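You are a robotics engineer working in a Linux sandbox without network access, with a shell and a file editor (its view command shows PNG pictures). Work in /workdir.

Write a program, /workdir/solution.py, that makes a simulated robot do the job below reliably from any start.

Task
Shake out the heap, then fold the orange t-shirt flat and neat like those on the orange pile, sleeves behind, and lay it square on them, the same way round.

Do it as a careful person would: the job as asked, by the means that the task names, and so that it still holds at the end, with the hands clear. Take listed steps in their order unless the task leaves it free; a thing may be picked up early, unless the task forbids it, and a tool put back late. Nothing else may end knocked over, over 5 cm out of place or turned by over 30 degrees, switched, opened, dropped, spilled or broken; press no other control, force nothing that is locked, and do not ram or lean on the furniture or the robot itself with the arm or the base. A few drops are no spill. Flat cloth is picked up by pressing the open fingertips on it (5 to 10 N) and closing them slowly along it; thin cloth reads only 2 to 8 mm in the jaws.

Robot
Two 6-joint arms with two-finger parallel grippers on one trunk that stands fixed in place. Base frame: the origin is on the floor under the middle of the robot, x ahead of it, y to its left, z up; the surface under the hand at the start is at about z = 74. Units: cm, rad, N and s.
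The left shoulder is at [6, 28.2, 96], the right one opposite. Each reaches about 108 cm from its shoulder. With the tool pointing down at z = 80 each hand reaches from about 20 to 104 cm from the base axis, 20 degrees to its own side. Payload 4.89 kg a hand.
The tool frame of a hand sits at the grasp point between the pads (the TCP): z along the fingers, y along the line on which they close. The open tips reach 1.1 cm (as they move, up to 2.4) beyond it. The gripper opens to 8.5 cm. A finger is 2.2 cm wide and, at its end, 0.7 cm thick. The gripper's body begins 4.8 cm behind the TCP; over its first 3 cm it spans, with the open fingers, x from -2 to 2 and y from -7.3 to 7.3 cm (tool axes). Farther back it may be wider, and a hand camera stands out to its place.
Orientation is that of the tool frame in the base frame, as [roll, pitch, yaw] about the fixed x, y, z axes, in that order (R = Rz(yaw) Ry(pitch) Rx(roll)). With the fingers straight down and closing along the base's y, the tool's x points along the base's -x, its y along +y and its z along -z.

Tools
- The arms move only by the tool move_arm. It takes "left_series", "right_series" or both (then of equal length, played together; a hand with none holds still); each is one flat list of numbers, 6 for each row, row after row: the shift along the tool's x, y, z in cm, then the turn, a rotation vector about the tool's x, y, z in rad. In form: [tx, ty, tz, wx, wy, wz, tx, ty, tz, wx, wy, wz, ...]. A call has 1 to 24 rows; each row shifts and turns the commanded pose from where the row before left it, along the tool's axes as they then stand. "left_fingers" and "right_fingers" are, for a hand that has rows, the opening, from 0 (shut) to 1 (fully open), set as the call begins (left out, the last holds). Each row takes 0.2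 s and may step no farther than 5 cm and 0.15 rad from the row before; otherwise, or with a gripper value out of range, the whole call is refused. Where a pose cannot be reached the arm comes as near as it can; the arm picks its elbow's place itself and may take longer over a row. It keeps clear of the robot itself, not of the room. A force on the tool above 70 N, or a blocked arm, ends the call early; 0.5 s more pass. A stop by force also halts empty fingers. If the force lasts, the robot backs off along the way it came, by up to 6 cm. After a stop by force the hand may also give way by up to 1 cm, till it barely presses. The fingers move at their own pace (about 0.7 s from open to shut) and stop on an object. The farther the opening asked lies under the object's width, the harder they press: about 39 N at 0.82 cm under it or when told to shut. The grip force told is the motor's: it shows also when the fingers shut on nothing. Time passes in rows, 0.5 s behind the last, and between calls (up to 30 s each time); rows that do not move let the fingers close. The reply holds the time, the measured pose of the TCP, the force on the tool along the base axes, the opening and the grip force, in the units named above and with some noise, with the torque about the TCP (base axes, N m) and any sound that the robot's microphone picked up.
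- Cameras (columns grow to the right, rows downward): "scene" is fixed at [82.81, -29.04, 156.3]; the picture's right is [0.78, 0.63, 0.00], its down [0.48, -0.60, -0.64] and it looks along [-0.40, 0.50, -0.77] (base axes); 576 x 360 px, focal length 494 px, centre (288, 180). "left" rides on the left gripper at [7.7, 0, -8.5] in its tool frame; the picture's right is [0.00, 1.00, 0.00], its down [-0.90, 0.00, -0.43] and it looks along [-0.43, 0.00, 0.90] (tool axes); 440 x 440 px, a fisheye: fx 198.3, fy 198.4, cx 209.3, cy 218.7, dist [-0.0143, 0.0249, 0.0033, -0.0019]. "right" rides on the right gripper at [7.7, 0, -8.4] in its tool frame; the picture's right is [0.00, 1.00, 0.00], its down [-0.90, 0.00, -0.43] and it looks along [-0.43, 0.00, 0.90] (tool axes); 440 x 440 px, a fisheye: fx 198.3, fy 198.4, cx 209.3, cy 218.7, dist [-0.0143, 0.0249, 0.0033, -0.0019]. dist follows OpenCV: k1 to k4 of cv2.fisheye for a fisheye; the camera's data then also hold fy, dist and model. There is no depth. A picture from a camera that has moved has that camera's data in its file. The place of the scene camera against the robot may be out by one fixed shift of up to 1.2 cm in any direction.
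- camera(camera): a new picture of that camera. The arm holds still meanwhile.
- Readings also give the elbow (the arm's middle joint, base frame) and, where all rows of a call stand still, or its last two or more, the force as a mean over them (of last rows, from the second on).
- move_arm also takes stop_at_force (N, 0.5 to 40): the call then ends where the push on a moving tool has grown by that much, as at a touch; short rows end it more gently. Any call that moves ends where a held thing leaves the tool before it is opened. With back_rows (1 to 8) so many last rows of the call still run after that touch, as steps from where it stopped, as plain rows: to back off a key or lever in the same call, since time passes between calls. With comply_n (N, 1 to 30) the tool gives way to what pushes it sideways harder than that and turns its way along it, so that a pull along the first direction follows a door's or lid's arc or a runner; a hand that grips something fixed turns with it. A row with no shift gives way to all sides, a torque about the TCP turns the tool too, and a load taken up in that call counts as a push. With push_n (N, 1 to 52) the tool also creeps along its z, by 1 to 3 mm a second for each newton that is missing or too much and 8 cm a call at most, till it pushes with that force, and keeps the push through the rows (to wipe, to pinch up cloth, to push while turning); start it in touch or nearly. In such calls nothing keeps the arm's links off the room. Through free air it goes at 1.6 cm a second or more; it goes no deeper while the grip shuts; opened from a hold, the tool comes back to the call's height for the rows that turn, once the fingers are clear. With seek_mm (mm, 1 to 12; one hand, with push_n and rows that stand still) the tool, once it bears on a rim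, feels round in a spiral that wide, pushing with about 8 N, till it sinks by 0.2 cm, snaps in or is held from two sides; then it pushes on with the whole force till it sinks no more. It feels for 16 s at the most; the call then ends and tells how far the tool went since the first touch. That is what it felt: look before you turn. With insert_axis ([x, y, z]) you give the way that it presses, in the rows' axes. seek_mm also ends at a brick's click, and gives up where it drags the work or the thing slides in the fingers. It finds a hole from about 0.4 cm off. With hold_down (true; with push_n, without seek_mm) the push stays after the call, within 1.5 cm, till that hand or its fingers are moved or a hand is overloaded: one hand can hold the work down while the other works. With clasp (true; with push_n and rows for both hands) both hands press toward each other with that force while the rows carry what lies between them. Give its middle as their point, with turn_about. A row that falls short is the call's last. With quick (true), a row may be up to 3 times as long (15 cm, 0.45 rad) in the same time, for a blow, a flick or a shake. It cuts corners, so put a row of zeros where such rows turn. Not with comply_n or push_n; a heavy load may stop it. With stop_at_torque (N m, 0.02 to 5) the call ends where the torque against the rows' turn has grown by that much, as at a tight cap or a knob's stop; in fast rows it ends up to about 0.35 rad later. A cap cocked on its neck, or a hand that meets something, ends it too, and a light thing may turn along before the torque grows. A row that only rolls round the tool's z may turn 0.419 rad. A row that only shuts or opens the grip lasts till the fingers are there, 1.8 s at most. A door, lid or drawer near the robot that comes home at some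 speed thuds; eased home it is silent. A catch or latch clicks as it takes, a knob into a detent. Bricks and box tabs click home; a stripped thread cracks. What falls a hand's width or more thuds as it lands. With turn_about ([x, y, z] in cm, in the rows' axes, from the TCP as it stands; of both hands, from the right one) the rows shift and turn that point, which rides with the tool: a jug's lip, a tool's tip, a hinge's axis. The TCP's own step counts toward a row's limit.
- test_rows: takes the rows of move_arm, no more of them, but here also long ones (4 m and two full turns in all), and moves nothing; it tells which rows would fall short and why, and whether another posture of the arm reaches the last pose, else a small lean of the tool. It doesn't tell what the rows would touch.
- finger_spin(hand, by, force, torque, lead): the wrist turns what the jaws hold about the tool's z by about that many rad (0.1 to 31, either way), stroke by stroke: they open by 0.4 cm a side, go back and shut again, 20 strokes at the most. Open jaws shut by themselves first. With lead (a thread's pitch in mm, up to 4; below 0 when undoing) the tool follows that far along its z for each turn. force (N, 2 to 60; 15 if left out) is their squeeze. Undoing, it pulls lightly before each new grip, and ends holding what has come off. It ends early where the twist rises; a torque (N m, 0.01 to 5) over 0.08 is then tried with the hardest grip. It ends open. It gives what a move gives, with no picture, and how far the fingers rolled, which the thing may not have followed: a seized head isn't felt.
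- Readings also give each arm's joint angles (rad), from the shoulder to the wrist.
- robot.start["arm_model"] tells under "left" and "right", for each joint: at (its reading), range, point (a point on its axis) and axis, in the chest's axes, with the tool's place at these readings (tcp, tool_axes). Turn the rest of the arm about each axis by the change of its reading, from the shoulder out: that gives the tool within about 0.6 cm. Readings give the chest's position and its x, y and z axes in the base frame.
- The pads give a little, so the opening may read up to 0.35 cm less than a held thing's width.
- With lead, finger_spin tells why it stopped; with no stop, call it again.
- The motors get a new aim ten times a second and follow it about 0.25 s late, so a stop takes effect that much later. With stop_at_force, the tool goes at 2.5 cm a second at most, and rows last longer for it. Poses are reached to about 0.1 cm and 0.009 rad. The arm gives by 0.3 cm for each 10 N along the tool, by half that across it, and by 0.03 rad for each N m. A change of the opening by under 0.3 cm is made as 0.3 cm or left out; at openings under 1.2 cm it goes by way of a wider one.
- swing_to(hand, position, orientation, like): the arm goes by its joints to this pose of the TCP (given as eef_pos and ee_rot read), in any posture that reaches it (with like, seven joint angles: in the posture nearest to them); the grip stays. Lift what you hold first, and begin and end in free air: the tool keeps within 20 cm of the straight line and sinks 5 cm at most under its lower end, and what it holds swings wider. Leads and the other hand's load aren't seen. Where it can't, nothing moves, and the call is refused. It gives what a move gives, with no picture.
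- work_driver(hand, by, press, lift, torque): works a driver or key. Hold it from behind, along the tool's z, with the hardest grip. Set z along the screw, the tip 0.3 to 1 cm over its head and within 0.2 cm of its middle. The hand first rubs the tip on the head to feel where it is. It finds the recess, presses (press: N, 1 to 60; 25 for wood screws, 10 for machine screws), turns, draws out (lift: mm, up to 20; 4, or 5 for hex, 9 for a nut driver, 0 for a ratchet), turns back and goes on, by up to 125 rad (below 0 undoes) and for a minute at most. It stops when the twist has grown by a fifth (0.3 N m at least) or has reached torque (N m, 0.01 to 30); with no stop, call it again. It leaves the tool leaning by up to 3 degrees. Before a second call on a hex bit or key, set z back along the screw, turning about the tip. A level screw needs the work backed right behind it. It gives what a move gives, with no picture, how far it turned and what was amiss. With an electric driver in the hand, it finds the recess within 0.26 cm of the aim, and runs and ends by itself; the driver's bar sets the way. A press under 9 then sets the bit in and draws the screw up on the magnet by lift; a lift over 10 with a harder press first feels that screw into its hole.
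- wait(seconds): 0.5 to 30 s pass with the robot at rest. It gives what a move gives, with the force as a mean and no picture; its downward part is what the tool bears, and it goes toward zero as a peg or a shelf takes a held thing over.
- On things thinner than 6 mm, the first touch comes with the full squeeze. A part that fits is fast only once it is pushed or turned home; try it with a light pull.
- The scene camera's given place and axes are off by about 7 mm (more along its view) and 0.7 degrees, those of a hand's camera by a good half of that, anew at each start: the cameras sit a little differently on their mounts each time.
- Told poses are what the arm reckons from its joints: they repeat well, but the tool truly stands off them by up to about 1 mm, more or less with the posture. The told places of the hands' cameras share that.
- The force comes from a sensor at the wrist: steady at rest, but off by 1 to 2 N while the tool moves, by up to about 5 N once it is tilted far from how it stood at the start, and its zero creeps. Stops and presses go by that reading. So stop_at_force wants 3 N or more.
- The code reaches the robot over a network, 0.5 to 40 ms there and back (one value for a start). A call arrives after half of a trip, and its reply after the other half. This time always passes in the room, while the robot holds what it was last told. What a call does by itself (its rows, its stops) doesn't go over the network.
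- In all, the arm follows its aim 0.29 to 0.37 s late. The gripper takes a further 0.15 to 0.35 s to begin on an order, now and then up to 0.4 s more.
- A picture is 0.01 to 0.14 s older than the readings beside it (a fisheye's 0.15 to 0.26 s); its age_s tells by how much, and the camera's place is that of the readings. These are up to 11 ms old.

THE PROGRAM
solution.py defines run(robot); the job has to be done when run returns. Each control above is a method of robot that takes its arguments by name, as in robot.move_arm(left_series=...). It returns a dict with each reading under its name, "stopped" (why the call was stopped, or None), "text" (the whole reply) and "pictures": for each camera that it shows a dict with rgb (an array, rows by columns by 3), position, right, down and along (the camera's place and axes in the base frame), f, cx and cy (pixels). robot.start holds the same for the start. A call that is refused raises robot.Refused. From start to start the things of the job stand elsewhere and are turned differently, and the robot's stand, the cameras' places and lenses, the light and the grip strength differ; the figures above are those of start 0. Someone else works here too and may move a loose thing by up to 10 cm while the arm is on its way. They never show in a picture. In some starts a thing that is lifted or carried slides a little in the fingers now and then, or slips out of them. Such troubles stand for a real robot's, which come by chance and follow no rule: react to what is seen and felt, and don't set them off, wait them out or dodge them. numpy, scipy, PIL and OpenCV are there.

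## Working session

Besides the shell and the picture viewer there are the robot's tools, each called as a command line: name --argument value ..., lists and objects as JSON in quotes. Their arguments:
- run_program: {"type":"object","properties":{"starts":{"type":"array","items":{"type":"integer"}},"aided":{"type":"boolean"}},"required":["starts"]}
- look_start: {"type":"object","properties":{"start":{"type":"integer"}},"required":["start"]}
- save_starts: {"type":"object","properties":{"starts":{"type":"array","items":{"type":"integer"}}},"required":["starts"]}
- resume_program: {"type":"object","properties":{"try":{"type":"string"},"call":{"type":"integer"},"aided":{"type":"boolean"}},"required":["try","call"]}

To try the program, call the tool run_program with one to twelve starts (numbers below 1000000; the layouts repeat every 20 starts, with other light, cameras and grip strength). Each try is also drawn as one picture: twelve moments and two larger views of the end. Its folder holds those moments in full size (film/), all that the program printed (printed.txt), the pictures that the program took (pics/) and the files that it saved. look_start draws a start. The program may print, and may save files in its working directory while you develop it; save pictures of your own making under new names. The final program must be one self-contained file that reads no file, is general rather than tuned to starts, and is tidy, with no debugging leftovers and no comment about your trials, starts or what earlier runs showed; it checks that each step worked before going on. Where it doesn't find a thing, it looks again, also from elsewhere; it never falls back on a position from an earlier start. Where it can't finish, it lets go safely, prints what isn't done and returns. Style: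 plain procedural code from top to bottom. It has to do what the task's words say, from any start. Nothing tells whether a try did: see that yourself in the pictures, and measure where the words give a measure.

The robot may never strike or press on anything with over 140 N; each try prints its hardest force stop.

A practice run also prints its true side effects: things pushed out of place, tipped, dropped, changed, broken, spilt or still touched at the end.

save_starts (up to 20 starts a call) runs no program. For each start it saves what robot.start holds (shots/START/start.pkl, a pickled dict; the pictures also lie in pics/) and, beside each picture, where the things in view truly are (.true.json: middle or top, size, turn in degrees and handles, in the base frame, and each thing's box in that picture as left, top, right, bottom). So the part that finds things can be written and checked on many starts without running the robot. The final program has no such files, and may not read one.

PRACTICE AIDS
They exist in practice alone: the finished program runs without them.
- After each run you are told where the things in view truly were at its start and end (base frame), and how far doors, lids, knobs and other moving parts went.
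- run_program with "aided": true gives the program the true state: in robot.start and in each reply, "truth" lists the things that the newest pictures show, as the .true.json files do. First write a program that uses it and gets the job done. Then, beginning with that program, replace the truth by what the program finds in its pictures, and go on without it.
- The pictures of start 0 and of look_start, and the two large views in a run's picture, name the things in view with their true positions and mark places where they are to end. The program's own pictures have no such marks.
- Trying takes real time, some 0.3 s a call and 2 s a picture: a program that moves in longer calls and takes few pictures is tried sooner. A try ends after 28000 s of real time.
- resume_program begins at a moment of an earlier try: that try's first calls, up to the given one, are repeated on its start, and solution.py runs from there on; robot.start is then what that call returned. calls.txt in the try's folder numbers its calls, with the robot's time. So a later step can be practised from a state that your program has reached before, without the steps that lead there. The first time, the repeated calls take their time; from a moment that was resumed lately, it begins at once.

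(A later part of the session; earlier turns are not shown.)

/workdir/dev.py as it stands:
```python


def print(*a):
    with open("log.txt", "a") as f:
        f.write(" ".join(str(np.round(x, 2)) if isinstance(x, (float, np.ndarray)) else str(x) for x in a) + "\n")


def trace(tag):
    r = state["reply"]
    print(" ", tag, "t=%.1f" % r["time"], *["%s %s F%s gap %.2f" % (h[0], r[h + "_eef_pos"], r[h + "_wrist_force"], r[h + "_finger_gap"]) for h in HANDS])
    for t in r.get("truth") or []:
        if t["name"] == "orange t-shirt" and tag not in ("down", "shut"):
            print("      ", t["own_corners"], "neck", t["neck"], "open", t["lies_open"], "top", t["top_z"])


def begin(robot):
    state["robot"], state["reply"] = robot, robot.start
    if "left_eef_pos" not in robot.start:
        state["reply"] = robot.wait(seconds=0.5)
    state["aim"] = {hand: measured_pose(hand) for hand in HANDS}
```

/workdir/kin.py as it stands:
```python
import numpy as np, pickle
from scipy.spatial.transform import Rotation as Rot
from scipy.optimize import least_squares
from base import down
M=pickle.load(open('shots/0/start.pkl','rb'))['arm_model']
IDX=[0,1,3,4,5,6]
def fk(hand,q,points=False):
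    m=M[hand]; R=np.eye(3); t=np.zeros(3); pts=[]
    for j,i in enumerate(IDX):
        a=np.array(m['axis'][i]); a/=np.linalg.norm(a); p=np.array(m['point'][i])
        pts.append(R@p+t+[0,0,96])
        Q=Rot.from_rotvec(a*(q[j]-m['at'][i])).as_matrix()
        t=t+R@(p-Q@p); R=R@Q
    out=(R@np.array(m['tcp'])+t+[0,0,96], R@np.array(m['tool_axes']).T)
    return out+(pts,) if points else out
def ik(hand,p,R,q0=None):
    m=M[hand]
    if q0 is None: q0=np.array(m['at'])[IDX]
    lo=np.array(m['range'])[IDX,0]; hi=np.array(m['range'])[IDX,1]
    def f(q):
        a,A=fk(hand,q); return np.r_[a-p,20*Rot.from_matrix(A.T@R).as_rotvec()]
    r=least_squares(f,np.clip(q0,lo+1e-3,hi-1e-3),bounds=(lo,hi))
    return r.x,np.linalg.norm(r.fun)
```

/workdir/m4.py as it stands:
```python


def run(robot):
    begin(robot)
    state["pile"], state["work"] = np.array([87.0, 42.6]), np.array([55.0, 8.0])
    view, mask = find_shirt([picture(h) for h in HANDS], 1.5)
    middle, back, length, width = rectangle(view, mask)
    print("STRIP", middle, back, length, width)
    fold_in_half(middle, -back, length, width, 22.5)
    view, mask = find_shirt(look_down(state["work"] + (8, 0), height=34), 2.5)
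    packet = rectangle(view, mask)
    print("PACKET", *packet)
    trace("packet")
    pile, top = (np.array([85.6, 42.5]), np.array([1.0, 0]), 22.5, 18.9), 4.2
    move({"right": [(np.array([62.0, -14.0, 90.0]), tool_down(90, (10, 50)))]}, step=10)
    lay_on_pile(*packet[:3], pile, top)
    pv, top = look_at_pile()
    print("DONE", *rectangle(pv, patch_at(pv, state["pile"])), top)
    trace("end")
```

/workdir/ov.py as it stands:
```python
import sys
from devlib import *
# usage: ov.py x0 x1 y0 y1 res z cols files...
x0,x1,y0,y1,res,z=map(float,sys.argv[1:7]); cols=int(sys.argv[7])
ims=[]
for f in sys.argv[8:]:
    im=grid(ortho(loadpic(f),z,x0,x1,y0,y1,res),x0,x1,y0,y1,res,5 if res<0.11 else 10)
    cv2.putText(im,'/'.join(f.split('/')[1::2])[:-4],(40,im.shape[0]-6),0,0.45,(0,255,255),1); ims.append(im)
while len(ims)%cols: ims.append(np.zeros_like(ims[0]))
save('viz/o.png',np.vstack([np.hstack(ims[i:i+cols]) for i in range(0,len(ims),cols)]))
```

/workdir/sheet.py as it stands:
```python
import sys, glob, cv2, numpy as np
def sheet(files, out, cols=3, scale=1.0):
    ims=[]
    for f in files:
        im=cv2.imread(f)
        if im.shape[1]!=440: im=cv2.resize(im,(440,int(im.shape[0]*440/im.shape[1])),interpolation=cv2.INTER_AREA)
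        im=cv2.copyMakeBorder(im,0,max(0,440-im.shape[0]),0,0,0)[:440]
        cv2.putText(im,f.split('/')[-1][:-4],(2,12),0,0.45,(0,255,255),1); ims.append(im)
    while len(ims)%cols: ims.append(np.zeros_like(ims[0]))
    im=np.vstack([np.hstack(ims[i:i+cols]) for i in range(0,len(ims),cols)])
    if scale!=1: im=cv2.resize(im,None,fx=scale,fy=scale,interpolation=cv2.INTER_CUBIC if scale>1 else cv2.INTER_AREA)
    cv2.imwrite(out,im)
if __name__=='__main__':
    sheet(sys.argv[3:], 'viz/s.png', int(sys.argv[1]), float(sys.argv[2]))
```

View /workdir/viz/s.png

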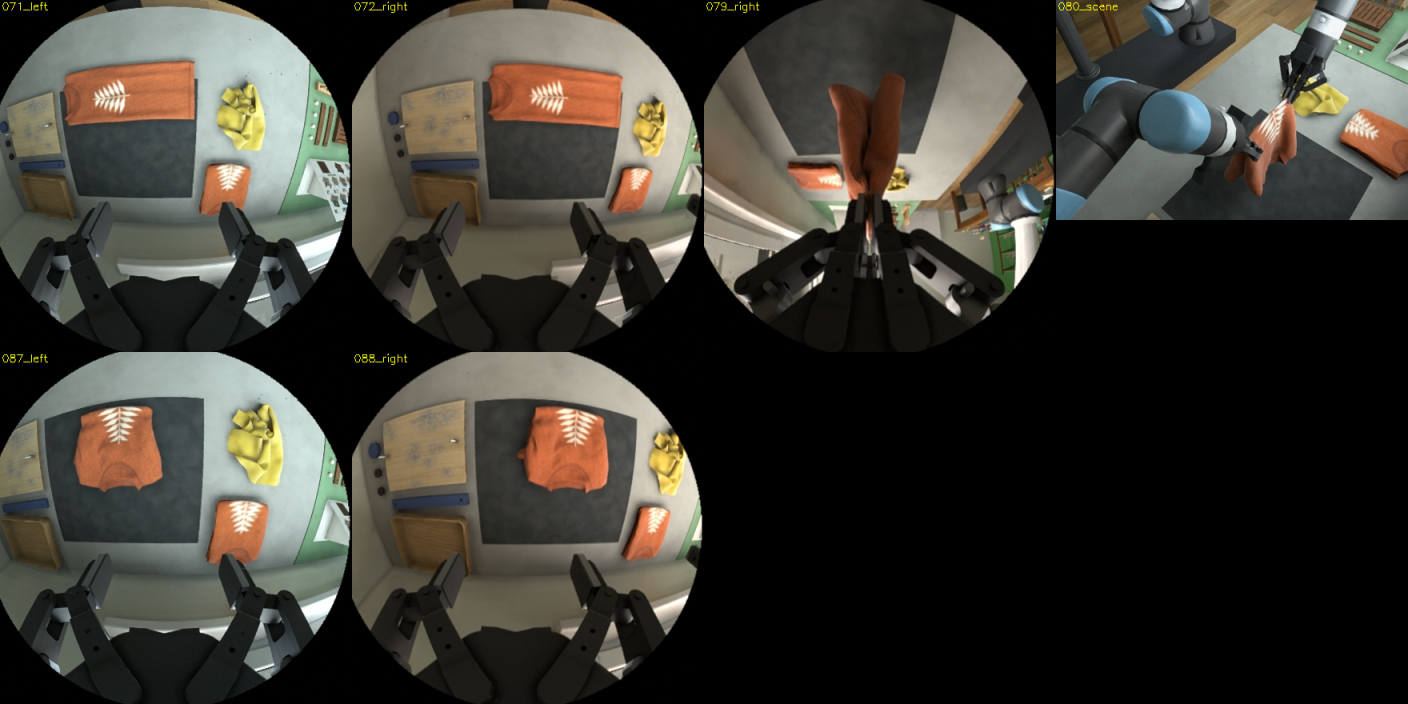

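```bash
cd /workdir && ls runs/008_start0/pics/*.png runs/007_start0/pics/*.png | cut -d/ -f2,4 | tr '\n' ' '; python3 ov.py 35 85 -12 32 0.1 76.5 3 runs/016_start0/pics/087_left.png runs/016_start0/pics/088_right.png $(ls runs/008_start0/pics/*left.png | head -1) $(ls runs/008_start0/pics/*left.png | tail -1) $(ls runs/008_start0/pics/*right.png | tail -1); cp viz/o.png viz/o1.png; python3 sheet.py 3 1 $(ls runs/008_start0/pics/*.png | tail -6 | head -3);  python3 -c "
import cv2,numpy as np
a=cv2.imread('viz/o1.png');b=cv2.imread('viz/s.png');w=min(a.shape[1],b.shape[1]);cv2.imwrite('viz/o.png',np.vstack([a[:,:w],b[:,:w]]))"; python3 -c "
import kin; print(kin.M['left']['range'])"
```

```text
007_start0/061_right.png 007_start0/071_left.png 007_start0/076_scene.png 007_start0/081_left.png 007_start0/082_right.png 007_start0/083_scene.png 008_start0/085_scene.png 008_start0/086_left.png 008_start0/091_left.png 008_start0/092_scene.png 008_start0/094_left.png 008_start0/095_scene.png 008_start0/099_right.png 008_start0/100_scene.png 008_start0/102_scene.png 008_start0/105_left.png 008_start0/106_right.png 008_start0/107_scene.png [[-2.96706, 2.96706], [-1.65806, 1.95477], [0.0, 0.0], [0.03491, 2.86234], [-1.15192, 4.76475], [-2.96706, 2.96706], [-3.05433, 3.05433]]
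```

View /workdir/viz/o.png

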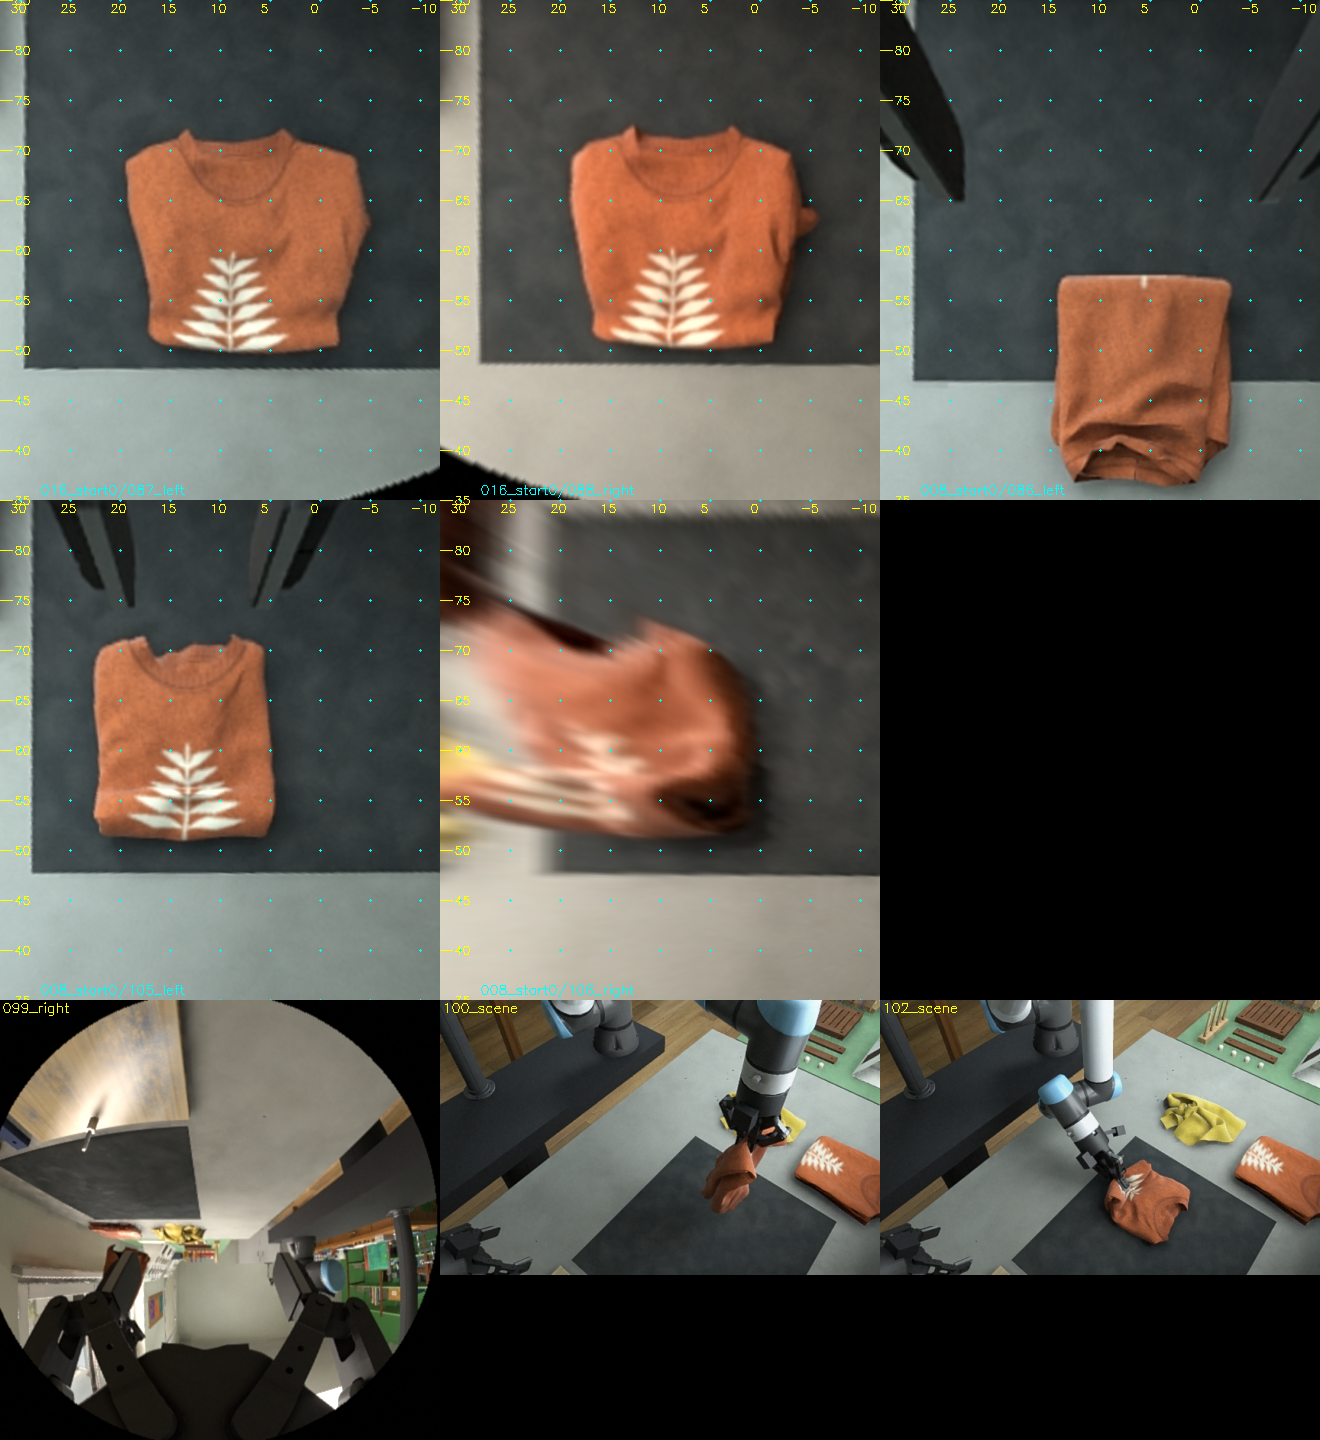

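```bash
cd /workdir && ls && wc -l core.py dev.py m3.py m4.py
```

```text
base.py
col.py
core.py
dev.py
devlib.py
e1.py
e2.py
e3.py
e4.py
e5.py
e6.py
e7.py
kin.py
m1.py
m2.py
m3.py
m4.py
mock.py
ov.py
pics
runs
sheet.py
shots
solution.py
start0
t1.py
t2.py
t3.py
t4.py
viz
  610 core.py
   20 dev.py
   39 m3.py
   19 m4.py
  688 total
```

```bash
cd /workdir && cat core.py
```

```text
"""Shake out a heaped orange t-shirt, fold it and lay it on the pile of folded ones."""
import cv2
import numpy as np
from scipy.ndimage import map_coordinates
from scipy.optimize import least_squares
from scipy.spatial.transform import Rotation

HANDS = ("left", "right")
SIDE = {"left": 1, "right": -1}
TABLE = 74.0
FULL_GAP = 8.5
EMPTY_GAP = 0.08

# The top-down map of the table: its first cell, its cell size and its cells' places.
MAP_ORIGIN = np.array([12.0, -55.0])
CELL = 0.25
MAP_XY = MAP_ORIGIN + CELL * np.stack(np.mgrid[0:400, 0:520], -1)

# The spread-out shirt, measured from the middle of its hem.
HALF_WIDTH = 15.7
LENGTH = 43.0
FOLD_LINE = 9.2
NECK = np.array([[41.3, 0.0], [41.4, 2.0], [41.9, 3.7], [42.5, 5.0], [41.5, 6.3], [40.6, 7.5]])
TOP_EDGE = np.array([[41.3, 0.0], [42.4, 5.3], [40.6, 7.5], [39.7, 9.4], [38.8, 12.0]])

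state = {}


class Setback(Exception):
    """A step did not work out."""


# ---------------------------------------------------------------- geometry

def unit(v):
    return np.asarray(v, float) / (np.linalg.norm(v) + 1e-9)


def across(v):
    """The level direction a quarter turn to the left of v."""
    return np.array([-v[1], v[0]])


def axes_of(along):
    return np.array([along, across(along)])


def heading(v):
    return np.degrees(np.arctan2(v[1], v[0]))


def at_height(xy, z):
    return np.array([xy[0], xy[1], z], float)


def tool_down(yaw=0.0, lean=(0.0, 0.0)):
    """Fingers down and turned by yaw; then pointed toward the level vector lean, by its length in degrees."""
    tilt = Rotation.from_rotvec(np.radians([lean[1], -lean[0], 0.0]))
    return (tilt * Rotation.from_euler("z", yaw, degrees=True)).as_matrix() @ np.diag([-1.0, 1.0, -1.0])


def tip_reach(gap):
    """How far the fingertips stand beyond the TCP at this opening."""
    return np.sqrt(5.715 ** 2 - (gap / 2 - 0.55) ** 2) - 3.29


def tips_at(xy, height, axes, gap=0.0):
    """The pose with the fingertips' middle over xy and their lowest corner at this height over the table."""
    drop = 1.1 * abs(axes[2, 0]) + (gap / 2 + 0.7) * abs(axes[2, 1])
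    return at_height(xy, TABLE + height + drop) - tip_reach(gap) * axes[:, 2], axes


# ---------------------------------------------------------------- motion

def reading(hand, name):
    return np.array(state["reply"][f"{hand}_{name}"], float)


def measured_pose(hand):
    return reading(hand, "eef_pos"), Rotation.from_euler("xyz", reading(hand, "ee_rot")).as_matrix()


def turn_between(a, b):
    return Rotation.from_matrix(a.T @ b).as_rotvec()


def play(tracks, gaps=None, **options):
    """Send each hand through its list of poses, one pose a row."""
    count = len(next(iter(tracks.values())))
    for first in range(0, count, 24):
        call = dict(options)
        for hand, track in tracks.items():
            place, axes = state["aim"][hand]
            rows = []
            for next_place, next_axes in track[first:first + 24]:
                rows += [*(axes.T @ (next_place - place)), *turn_between(axes, next_axes)]
                place, axes = next_place, next_axes
            call[f"{hand}_series"] = [float(v) for v in rows]
            state["aim"][hand] = place, axes
            if gaps and hand in gaps:
                call[f"{hand}_fingers"] = float(gaps[hand] / FULL_GAP)
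        state["reply"] = state["robot"].move_arm(**call)
        stopped = state["reply"]["stopped"]
        short = False
        for hand in tracks:
            place, axes = measured_pose(hand)
            missed = np.linalg.norm(place - state["aim"][hand][0]) > 0.8 and "push_n" not in options
            if missed:
                print("MISSED", hand, state["aim"][hand][0].round(1), place, state["reply"]["text"].replace("\n", " | "))
            if stopped or missed or "push_n" in options:
                state["aim"][hand] = place, axes
            short |= missed
        if stopped or short:
            state["aim"].update({hand: measured_pose(hand) for hand in tracks})
            raise Setback(f"a move ended early ({stopped or 'out of reach'})")


def pose_numbers(hand, pose):
    """A pose as place, yaw and lean, with the yaw in the range that this hand's wrist covers."""
    place, axes = pose
    lean = unit(axes[:2, 2]) * np.degrees(np.arccos(np.clip(-axes[2, 2], -1, 1)))
    yaw = heading(-(tool_down() @ tool_down(0, lean).T @ axes)[:2, 0])
    return np.array([*place, (yaw + 35 * SIDE[hand] + 180) % 360 - 180 - 35 * SIDE[hand], *lean])


def move(ways, gaps=None, step=4.5, **options):
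    """Move the hands together in straight lines through their poses, step cm a row at most."""
    turn = min(24, 2.2 * step) if step > 5 else 8
    if step > 5:
        options["quick"] = True
    stops = {hand: [pose_numbers(hand, pose) for pose in [state["aim"][hand], *way]] for hand, way in ways.items()}
    legs = np.diff(list(stops.values()), axis=1)
    swing = np.linalg.norm(legs[..., 4:], axis=-1)
    sizes = np.maximum(np.linalg.norm(legs[..., :3], axis=-1) / step, np.hypot(abs(legs[..., 3]) + 0.6 * swing, swing) / turn)
    counts = np.maximum(np.ceil(sizes.max(0)), 1).astype(int)
    play({hand: [(row[:3], tool_down(row[3], row[4:])) for start, end, count in zip(stop, stop[1:], counts)
                 for row in np.linspace(start, end, count + 1)[1:]] for hand, stop in stops.items()}, gaps, **options)


def shifted(hand, shift):
    place, axes = state["aim"][hand]
    return place + shift, axes


def set_fingers(hands, gap, **options):
    play({hand: [state["aim"][hand]] for hand in hands}, {hand: gap for hand in hands}, **options)


def holding(hand):
    return reading(hand, "finger_gap") > EMPTY_GAP


def check_hold(hands):
    for hand in hands:
        if not holding(hand):
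            raise Setback(f"the {hand} hand holds no cloth")


def pinch(grips, gap=4.2):
    """Press the open fingertips on the cloth at each hand's (place, axes) and close them along it."""
    gaps = {hand: gap for hand in grips}
    move({hand: [tips_at(xy, 13, axes, gap)] for hand, (xy, axes) in grips.items()}, gaps, step=9)
    move({hand: [tips_at(xy, 1.8, axes, gap), tips_at(xy, 0.4, axes, gap)] for hand, (xy, axes) in grips.items()})
    trace("down")
    set_fingers(grips, 0, push_n=6)
    trace("shut")
    check_hold(grips)


# ---------------------------------------------------------------- vision

def picture(camera):
    return state["robot"].camera(camera=camera)["pictures"][camera]


def project(pic, points):
    """The pixels of points in a hand camera's picture, and whether each is in view ahead of the fingers."""
    rays = points - np.asarray(pic["position"])
    x, y, z = (rays @ np.asarray(pic[name]) for name in ("right", "down", "along"))
    radius = np.hypot(x, y) + 1e-9
    angle = np.arctan2(radius, z)
    scale = angle * np.polyval([*pic["dist"][::-1], 1.0], angle ** 2) / radius
    pixels = np.stack([pic["cx"] + pic["f"] * scale * x, pic["cy"] + pic["fy"] * scale * y], -1)
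    inside = np.all((pixels > 3) & (pixels < np.array(pic["rgb"].shape[1::-1]) - 4), -1)
    return pixels.astype(np.float32), inside & (angle < 1.03) & (y < 0.1 * z)


def disc(radius):
    size = 2 * int(round(radius / CELL)) + 1
    return cv2.getStructuringElement(cv2.MORPH_ELLIPSE, (size, size))


def morph(mask, operation, radius):
    return cv2.morphologyEx(mask.astype(np.uint8), operation, disc(radius)) > 0


def depth_inside(mask):
    """Each cell's distance from the mask's outline in cm, negative outside."""
    inner, outer = (cv2.distanceTransform(m.astype(np.uint8), cv2.DIST_L2, 5) for m in (mask, ~mask))
    return CELL * np.where(mask, inner - 0.5, 0.5 - outer)


def outlines(mask):
    return cv2.findContours(mask.astype(np.uint8), cv2.RETR_EXTERNAL, cv2.CHAIN_APPROX_NONE)[0]


def filled(contours):
    return cv2.drawContours(np.zeros(MAP_XY.shape[:2], np.uint8), contours, -1, 1, cv2.FILLED) > 0


def sample(layer, xy):
    """A map layer's values at these places."""
    cells = (np.asarray(xy) - MAP_ORIGIN) / CELL
    return map_coordinates(layer, cells.reshape(-1, 2).T, float, order=1, mode="nearest").reshape(cells.shape[:-1])


def top_view(pic, height):
    """What a picture shows on the level at this height over the table, as map layers."""
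    pixels, seen = project(pic, np.dstack([MAP_XY, np.full(MAP_XY.shape[:2], TABLE + height)]))
    rgb = cv2.remap(cv2.GaussianBlur(pic["rgb"], (0, 0), 0.6).astype(np.float32), pixels, None, cv2.INTER_LINEAR) + 2
    red, yellow = np.log(rgb[..., 0] / rgb[..., 1]), np.log(rgb[..., 1] / rgb[..., 2])
    grey = seen & (abs(red) < 0.15) & (abs(yellow) < 0.2) & (rgb[..., 1] > 50) & (rgb.max(-1) < 245)
    if grey.any():
        red, yellow = red - np.median(red[grey]), yellow - np.median(yellow[grey])
    orange = seen & (red > np.where(rgb[..., 0] > 240, 0.2, 0.33)) & (red > 0.75 * yellow) & (yellow > 0.12)
    orange = morph(orange, cv2.MORPH_OPEN, 0.25)
    cloth = filled(outlines(morph(orange, cv2.MORPH_CLOSE, 1.0)))
    pale = seen & ~orange
    if orange.any():
        pale &= rgb[..., 1] > 1.35 * np.median(rgb[..., 1][orange])
    coloured = morph(seen & (red + yellow > 0.19) & (rgb[..., 0] > 25), cv2.MORPH_OPEN, 0.75)
    return {"seen": seen, "depth": depth_inside(cloth), "pale": pale, "coloured": coloured}


def merged_view(pics, height):
    """The mean of several pictures' top views."""
    views = [top_view(pic, height) for pic in pics]
    count = sum(view["seen"].astype(float) for view in views)
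    depth = sum(np.clip(view["depth"], -3, 3) * view["seen"] for view in views) / np.maximum(count, 1)
    return {"seen": count > 0, "cloth": (depth > 0) & (count > 0),
            "pale": np.any([view["pale"] for view in views], 0),
            "coloured": (count > 0) & np.all([view["coloured"] | ~view["seen"] for view in views], 0)}


def patches(view):
    """The separate pieces of orange cloth in a view, largest first."""
    found = sorted(outlines(view["cloth"]), key=cv2.contourArea, reverse=True)
    return [filled([contour]) for contour in found if cv2.contourArea(contour) * CELL ** 2 > 80]


def outline(mask):
    return MAP_ORIGIN + CELL * max(outlines(mask), key=len)[:, 0, ::-1]


def area(mask):
    return mask.sum() * CELL ** 2


def squareness(mask):
    hull = cv2.convexHull(outline(mask).astype(np.float32))
    return cv2.contourArea(hull) / np.prod(cv2.minAreaRect(hull)[1])


def corners(mask):
    """The places where the outline juts out, each with the share of its surroundings that is cloth."""
    edge = outline(mask)
    kernel = disc(4.5).astype(np.float32)
    share = sample(cv2.filter2D(mask.astype(np.float32), -1, kernel / kernel.sum()), edge)
    found = []
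    for i in np.argsort(share):
        near = np.linalg.norm(edge - edge[i], axis=1) < 3.5
        if share[i] < 0.44 and share[i] <= share[near].min() and all(np.linalg.norm(edge[i] - p) > 3.5 for p, _ in found):
            found.append((edge[i], share[i]))
    return found


def grip_point(mask, corner, radius=2.8):
    """A place just inside a corner of the cloth."""
    return MAP_XY[mask & (np.linalg.norm(MAP_XY - corner, axis=-1) < radius)].mean(0)


def hem_candidates(mask):
    """Straight ends of the hem's width between square corners, as (misfit, middle, direction into the cloth)."""
    depth = depth_inside(mask)
    shape = np.array([[0, w] for w in np.linspace(-14, 14, 11)]
                     + [[u, side * HALF_WIDTH] for u in np.linspace(1.5, 16, 6) for side in (-1, 1)])
    points = [p for p, _ in corners(mask)]
    found = []
    for i, p in enumerate(points):
        for q in points[:i]:
            if not 26 < np.linalg.norm(p - q) < 35:
                continue
            middle, inward = (p + q) / 2, across(unit(p - q))
            if sample(depth, middle + 6 * inward) < sample(depth, middle - 6 * inward):
                inward = -inward
            misfit = abs(sample(depth, middle + shape @ [inward, across(inward)])).mean()
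            found.append((misfit, middle, inward, p, q))
    return sorted(found, key=lambda candidate: candidate[0])


def top_misfit(mask, middle, inward):
    """How far the outline lies from where a spread-out shirt with this hem has its shoulders and neck."""
    shape = np.vstack([TOP_EDGE, TOP_EDGE[1:] * (1, -1)])
    return abs(sample(depth_inside(mask), middle + shape @ [inward, across(inward)])).mean()


def hull_of(mask):
    return filled([cv2.convexHull(max(outlines(mask), key=len))])


def print_of(view, mask):
    return view["pale"] & morph(hull_of(mask), cv2.MORPH_ERODE, 1.0)


def face_up(view, mask, middle, inward):
    """Whether the print shows where a shirt with this hem has it."""
    local = (MAP_XY[print_of(view, mask)] - middle) @ axes_of(inward).T
    shown = ((abs(local[:, 0] - 22) < 5) & (abs(local[:, 1]) < 7)).sum() * CELL ** 2
    print("  print", shown)
    return shown > 33


# ---------------------------------------------------------------- looking round

def look_down(middle, spread=13.0, height=42.0, pitch=0.0):
    """Hold both hands over a place, fingers open, and take their pictures."""
    axes = tool_down(0, (pitch, 0))
    move({hand: [(at_height(middle + (8.5, SIDE[hand] * spread), TABLE + height), axes)] for hand in HANDS},
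         {hand: FULL_GAP for hand in HANDS}, step=10)
    move({hand: [state["aim"][hand]] for hand in HANDS})
    return [picture(hand) for hand in HANDS]


def find_work_place(view, shirt):
    """The middle of the roomiest bare stretch of table that both arms reach well."""
    blocked = (view["coloured"] & ~morph(shirt, cv2.MORPH_DILATE, 3.0)) | ~view["seen"]
    room = -depth_inside(blocked)
    xs, ys = np.meshgrid(np.arange(54.0, 61.0), np.arange(-12.0, 18.0))
    middles = np.stack([xs.ravel(), ys.ravel()], -1)
    spine = np.array([[x, 0] for x in np.arange(-4.0, 19.0, 2)])
    clearance = sample(room, middles[:, None] + spine).min(1)
    return middles[np.argmax(clearance - 0.02 * abs(middles[:, 1]) - 0.05 * abs(middles[:, 0] - 56))]


def look_at_table():
    """Find the heap, the pile and a place to work."""
    for middle, spread, height in (((56, 3), 18, 44), ((62, 8), 26, 40), ((50, 0), 14, 50)):
        pics = look_down(np.array(middle, float), spread, height)
        move({"left": [(state["aim"]["left"][0], tool_down(0, (16, 0)))]}, step=10)
        view = merged_view(pics + [picture("left")], 2.0)
        found = sorted(patches(view)[:2], key=squareness)
        if len(found) == 2 and squareness(found[1]) > 0.87:
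            state["pile"] = MAP_XY[found[1]].mean(0)
            state["work"] = find_work_place(view, found[0])
            return pics
    raise Setback("the heap and the pile were not both found")


def find_shirt(pics, height=0.8):
    view = merged_view(pics, height)
    found = [mask for mask in patches(view) if np.linalg.norm(MAP_XY[mask].mean(0) - state["pile"]) > 16]
    if not found:
        raise Setback("the shirt is not in view")
    return view, found[0]


# ---------------------------------------------------------------- shaking out

def pair_pose(middle, half, height, lean=20.0, line=(0.0, 1.0)):
    """Both hands' poses for holding cloth stretched along a line, which runs from the right hand to the left."""
    line = np.asarray(line)
    poses = {}
    for hand in HANDS:
        xy = middle + SIDE[hand] * half * line
        forward = np.array([np.clip(1.2 * (xy[0] - 74) + 0.45 * height, 0, 25), 0.0])
        poses[hand] = tips_at(xy, height, tool_down(heading(line) - 90 - 90 * SIDE[hand], forward - SIDE[hand] * lean * line))
    return poses


def move_pair(poses, **options):
    move({hand: [pose[hand] for pose in poses] for hand in HANDS}, **options)


def pull_between_hands():
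    return (reading("right", "wrist_force")[1] - reading("left", "wrist_force")[1]) / 2


def stretch(middle, half, height):
    """Move the hands apart until the cloth between them pulls. Returns half the distance at which it is just taut."""
    slack, pull = pull_between_hands(), 0.0
    while half < 27 and pull < 1.8:
        half += 1.7
        move_pair([pair_pose(middle, half, height, 35)])
        pull = pull_between_hands() - slack
        print("  half %.1f pull %.1f" % (half, pull))
    check_hold(HANDS)
    return half - np.clip((pull - 1.0) / 2.5, 0.0, 1.7)


def hang_up(left, right, hang, height, slack=1.0):
    """Lift the cloth by two places and turn it across the robot's front. Returns half the hands' distance."""
    middle, line, half = (left + right) / 2, unit(left - right), np.linalg.norm(left - right) / 2
    lean = 20 if half < 13 else 8
    pinch({hand: (xy, pair_pose(middle, half, 0, lean, line)[hand][1]) for hand, xy in zip(HANDS, (left, right))})
    rising = [pair_pose(middle, half, 4, lean, line)]
    half = max(half - slack, 6.5)
    for part in np.linspace(0, 1, 7)[1:]:
        angle = np.radians(90 + min(1, 1.3 * (1 - part)) * ((heading(line) + 90) % 360 - 180))
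        rising.append(pair_pose(middle + (hang - middle) * part, half, 4 + (height - 4) * min(1, 1.25 * part),
                                lean + (35 - lean) * part, (np.cos(angle), np.sin(angle))))
    move_pair(rising, step=6)
    check_hold(HANDS)
    trace("lifted")
    return half


def shake(hang, half, height):
    """Stretch the hanging cloth and shake it. Returns half the hands' distance."""
    half = stretch(hang, half, height)
    flicks = [pair_pose(hang + (x, 0), half - 0.4, height + z, 35) for x, z in ((3, 7), (3, 7), (-3, -4), (-3, -4))]
    move_pair(flicks * 2 + [pair_pose(hang, half, height, 35)], step=14.5)
    check_hold(HANDS)
    trace("shaken")
    return half


def let_go(middle, half, draw):
    check_hold(HANDS)
    set_fingers(HANDS, 3.5)
    move_pair([pair_pose(middle + (1.5 * draw, 0), half + 1, 10, 10)], step=9)


def shake_and_lay(first, second, body=None, turn_over=False):
    """Shake the cloth out by two places and draw it over the table. Returns the direction in which the hands drew.

    body is the direction in which the cloth lies from the two places; with it, the same face comes up again
    unless turn_over is set.
    """
    middle, line = (first + second) / 2, unit(first - second)
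    left, right = (first, second) if line[1] + 0.012 * (middle[1] - 3) * line[0] > 0 else (second, first)
    draw = 1.0 if body is None else np.sign(body @ across(left - right)) * (-1 if turn_over else 1)
    work, ahead = state["work"], np.array([draw, 0.0])
    half = shake(work - 6 * ahead, hang_up(left, right, work - 6 * ahead, 50), 50)
    move_pair([pair_pose(work + x * ahead, half, height, lean)
               for x, height, lean in ((-24, 47, 30), (-19, 39, 28), (16, 5, 15), (20, 1.2, 10))])
    let_go(work + 20 * ahead, half, draw)
    return ahead


def choose_grips(mask, last):
    """Two corners of crumpled cloth to lift it by."""
    found = corners(mask)
    if last is None:
        pairs = [(np.linalg.norm(p - q) - 15 * (a + b), p, q) for p, a in found for q, b in found]
    else:
        draw = last
        tail = max(found, key=lambda corner: -corner[0] @ draw - 25 * corner[1])[0]
        pairs = [(-abs(np.linalg.norm(tail - q) - 32) / 3 - 25 * b - 0.1 * (q @ draw), tail, q)
                 for q, b in found if np.linalg.norm(tail - q) > 17]
    return max(pairs, key=lambda pair: pair[0])[1:]


# ---------------------------------------------------------------- folding

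def fit_body(mask, middle, inward):
    """The middle of the hem and the direction from there to the middle of the neck."""
    depth = depth_inside(mask)

    def hem_misfit(p):
        shape = np.array([[0, v] for v in np.linspace(-13, 13, 11)] + [[u, s * p[3]] for u in range(2, 20, 3) for s in (-1, 1)])
        return sample(depth, p[:2] + shape @ axes_of((np.cos(p[2]), np.sin(p[2]))))

    hem = least_squares(hem_misfit, [*middle, np.arctan2(inward[1], inward[0]), HALF_WIDTH], loss="soft_l1", f_scale=0.3).x
    frame = axes_of((np.cos(hem[2]), np.sin(hem[2])))
    shape = np.vstack([NECK, NECK[1:] * (1, -1)])
    fits = [least_squares(lambda p: sample(depth, hem[:2] + (shape + p) @ frame), [0.1, v], loss="soft_l1", f_scale=0.3)
            for v in (-2.5, 0.1, 2.5)]
    best = min(fits, key=lambda fit: fit.cost)
    neck = hem[:2] + (NECK[0] + best.x) @ frame
    print("  fit hem", hem.round(2), "neck shift", best.x.round(2), "misfit %.2f" % abs(best.fun).mean())
    return hem[:2], neck


def outermost(mask, hem, along, direction, zone):
    """The place of the outline that lies farthest in a direction, within a zone; both in the shirt's own axes."""
    local = (outline(mask) - hem) @ axes_of(along).T
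    local = local[zone(local[:, 0], local[:, 1])]
    return local[np.argmax(local @ direction)]


def fold_sides(mask, hem, neck, turn_height, back):
    """Hang the shirt from one fold line, so that this side falls behind, and lay it down over its other side."""
    along, work = unit(neck - hem), state["work"]
    side = np.sign(across(along)[1]) * (1 if (hem + neck)[1] < 0 else -1)
    top = outermost(mask, hem, along, (1, 0), lambda u, v: abs(v - side * FOLD_LINE) < 0.5)[0]
    grips = sorted(hem + np.array([[1.6, side * FOLD_LINE], [top - 1.6, side * FOLD_LINE]]) @ axes_of(along), key=lambda xy: xy[0])
    left, right = grips[::-1] if side * across(along)[1] > 0 else grips
    print("  grips", left, right, "top", top)
    half = shake(work - (8, 0), hang_up(left, right, work - (8, 0), 40), 40)
    turn = work + (9, 0)
    move_pair([pair_pose(turn - (37 - turn_height, 0), half, 35, 25), pair_pose(turn, half, turn_height, 20)], step=3)
    trace("turn")
    [picture(h) for h in HANDS + ("scene",)]
    move_pair([pair_pose(turn - (back - 2, 0), half, 3.5, 12), pair_pose(turn - (back, 0), half, 1.5, 10)], step=2.5)
    let_go(turn - (back, 0), half, -1)


# ---------------------------------------------------------------- the pile

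def rectangle(view, mask):
    """A folded shirt's middle, the direction from its print to its collar, its length and its width."""
    middle, size, turn = cv2.minAreaRect(cv2.convexHull(outline(mask).astype(np.float32)))
    middle, sides = np.array(middle), axes_of((np.cos(np.radians(turn)), np.sin(np.radians(turn))))
    marks = MAP_XY[print_of(view, mask)]
    if len(marks) * CELL ** 2 < 8:
        raise Setback("the print does not show")
    long = int(np.argmax(size))
    return middle, sides[long] * np.sign((middle - marks.mean(0)) @ sides[long]), max(size) + CELL, min(size) + CELL


def patch_at(view, place):
    found = patches(view)
    if not found:
        raise Setback("no orange cloth is in view")
    return min(found, key=lambda mask: np.linalg.norm(MAP_XY[mask].mean(0) - place))


def top_height(pics, place):
    """The height over the table at which two pictures agree best round a place."""
    spots = place + np.stack(np.mgrid[-8:8:0.25, -6:6:0.25], -1)
    heights = np.arange(1.0, 14.0, 0.2)
    likeness = []
    for height in heights:
        points = np.dstack([spots, np.full(spots.shape[:2], TABLE + height)])
        shots = [cv2.remap(pic["rgb"][..., 1].astype(np.float32), project(pic, points)[0], None, cv2.INTER_LINEAR) for pic in pics]
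        likeness.append(np.corrcoef(shots[0].ravel(), shots[1].ravel())[0, 1])
    return heights[np.argmax(likeness)]


def look_at_pile():
    """Two pictures of the pile from the left hand, and the height of its top."""
    pics = []
    for side in (-7, 7):
        spot = state["pile"] + (0, side)
        spot[0] = min(spot[0] - 7, 80)
        move({"left": [(at_height(spot, TABLE + 31), tool_down(0, (18, 0)))]}, {"left": FULL_GAP}, step=10)
        move({"left": [state["aim"]["left"]]})
        pics.append(picture("left"))
    height = top_height(pics, state["pile"])
    return merged_view(pics, height), height


def fold_in_half(middle, along, length, width, depth):
    """Hang the strip from the line of its last fold, so that the hem falls behind, and lay it down collar up."""
    work = state["work"]
    fold = middle + along * (length / 2 - depth)
    half = hang_up(fold + (width / 2 - 2.0) * across(along), fold - (width / 2 - 2.0) * across(along), work + (8, 0), 28, -0.2)
    [picture(c) for c in ("right", "scene")]
    move_pair([pair_pose(work + (x, 0), half, height, 22) for x, height in ((22, 26), (20, 21), (1, 4), (-3, 1.5))], step=3)
    let_go(work - (3, 0), half, -1)


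def take_packet(middle, along, length):
    """Slide the left hand's lower finger under the middle of the fold edge and grip."""
    gap, axes = 6.5, tool_down(heading(along) - 90, 48 * along)
    edge = middle - along * length / 2

    def finger_at(reach, height):
        return at_height(edge + reach * along, TABLE + height) - tip_reach(gap) * axes[:, 2] - (gap / 2 + 0.7) * axes[:, 1] * -np.sign(axes[2, 1]), axes

    move({"left": [finger_at(-2, 12)]}, {"left": gap}, step=9)
    move({"left": [finger_at(-2, 1.5), finger_at(-2, 0.2), finger_at(-1.5, 0.0)]})
    trace("down")
    move({"left": [finger_at(3, 0.05)]}, step=1.0)
    trace("under")
    [picture(c) for c in ("left", "right", "scene")]
    play({"left": [shifted("left", (0, 0, 0.06 * k)) for k in range(1, 6)]}, {"left": 0})
    trace("gripped")
    check_hold(["left"])
    [picture(c) for c in ("left", "right", "scene")]
    place = state["aim"]["left"][0]
    return (place[:2] + tip_reach(0) * axes[:2, 2] - edge) @ along


def lay_on_pile(middle, along, length, pile, top):
    """Carry the packet to the pile and draw it onto it."""
    centre, ahead, depth, _ = pile
    grip = take_packet(middle, along, length)
    print("  grip", grip)
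    move({"left": [tips_at(middle + reach * along, height, tool_down(heading(along) - 90, pitch * along))
                   for reach, height, pitch in ((grip - length / 2 + 1, 7, 55), (-2, 16, 60), (5, 27, 60))]}, step=3)
    check_hold(["left"])
    trace("hanging")
    [picture(c) for c in ("right", "scene")]

    def over(reach, height, pitch):
        return tips_at(centre + (reach - depth / 2) * ahead, top + height, tool_down(heading(ahead) - 90, pitch * ahead))

    move({"left": [over(depth - 4, 23, 65)]}, step=3)
    check_hold(["left"])
    trace("over")
    [picture(c) for c in ("right", "scene")]
    move({"left": [over(depth - 4, 17, 70), over(depth - 9, 10, 70)]}, step=2.5)
    trace("half")
    [picture(c) for c in ("right", "scene")]
    move({"left": [over(grip + 2, 2.5, 65), over(grip, 0.8, 60)]}, step=2.5)
    trace("laid")
    [picture(c) for c in ("right", "scene")]
    set_fingers(["left"], 4.0)
    move({"left": [over(-3, 2.5, 60), over(-7, 14, 40)]})
```

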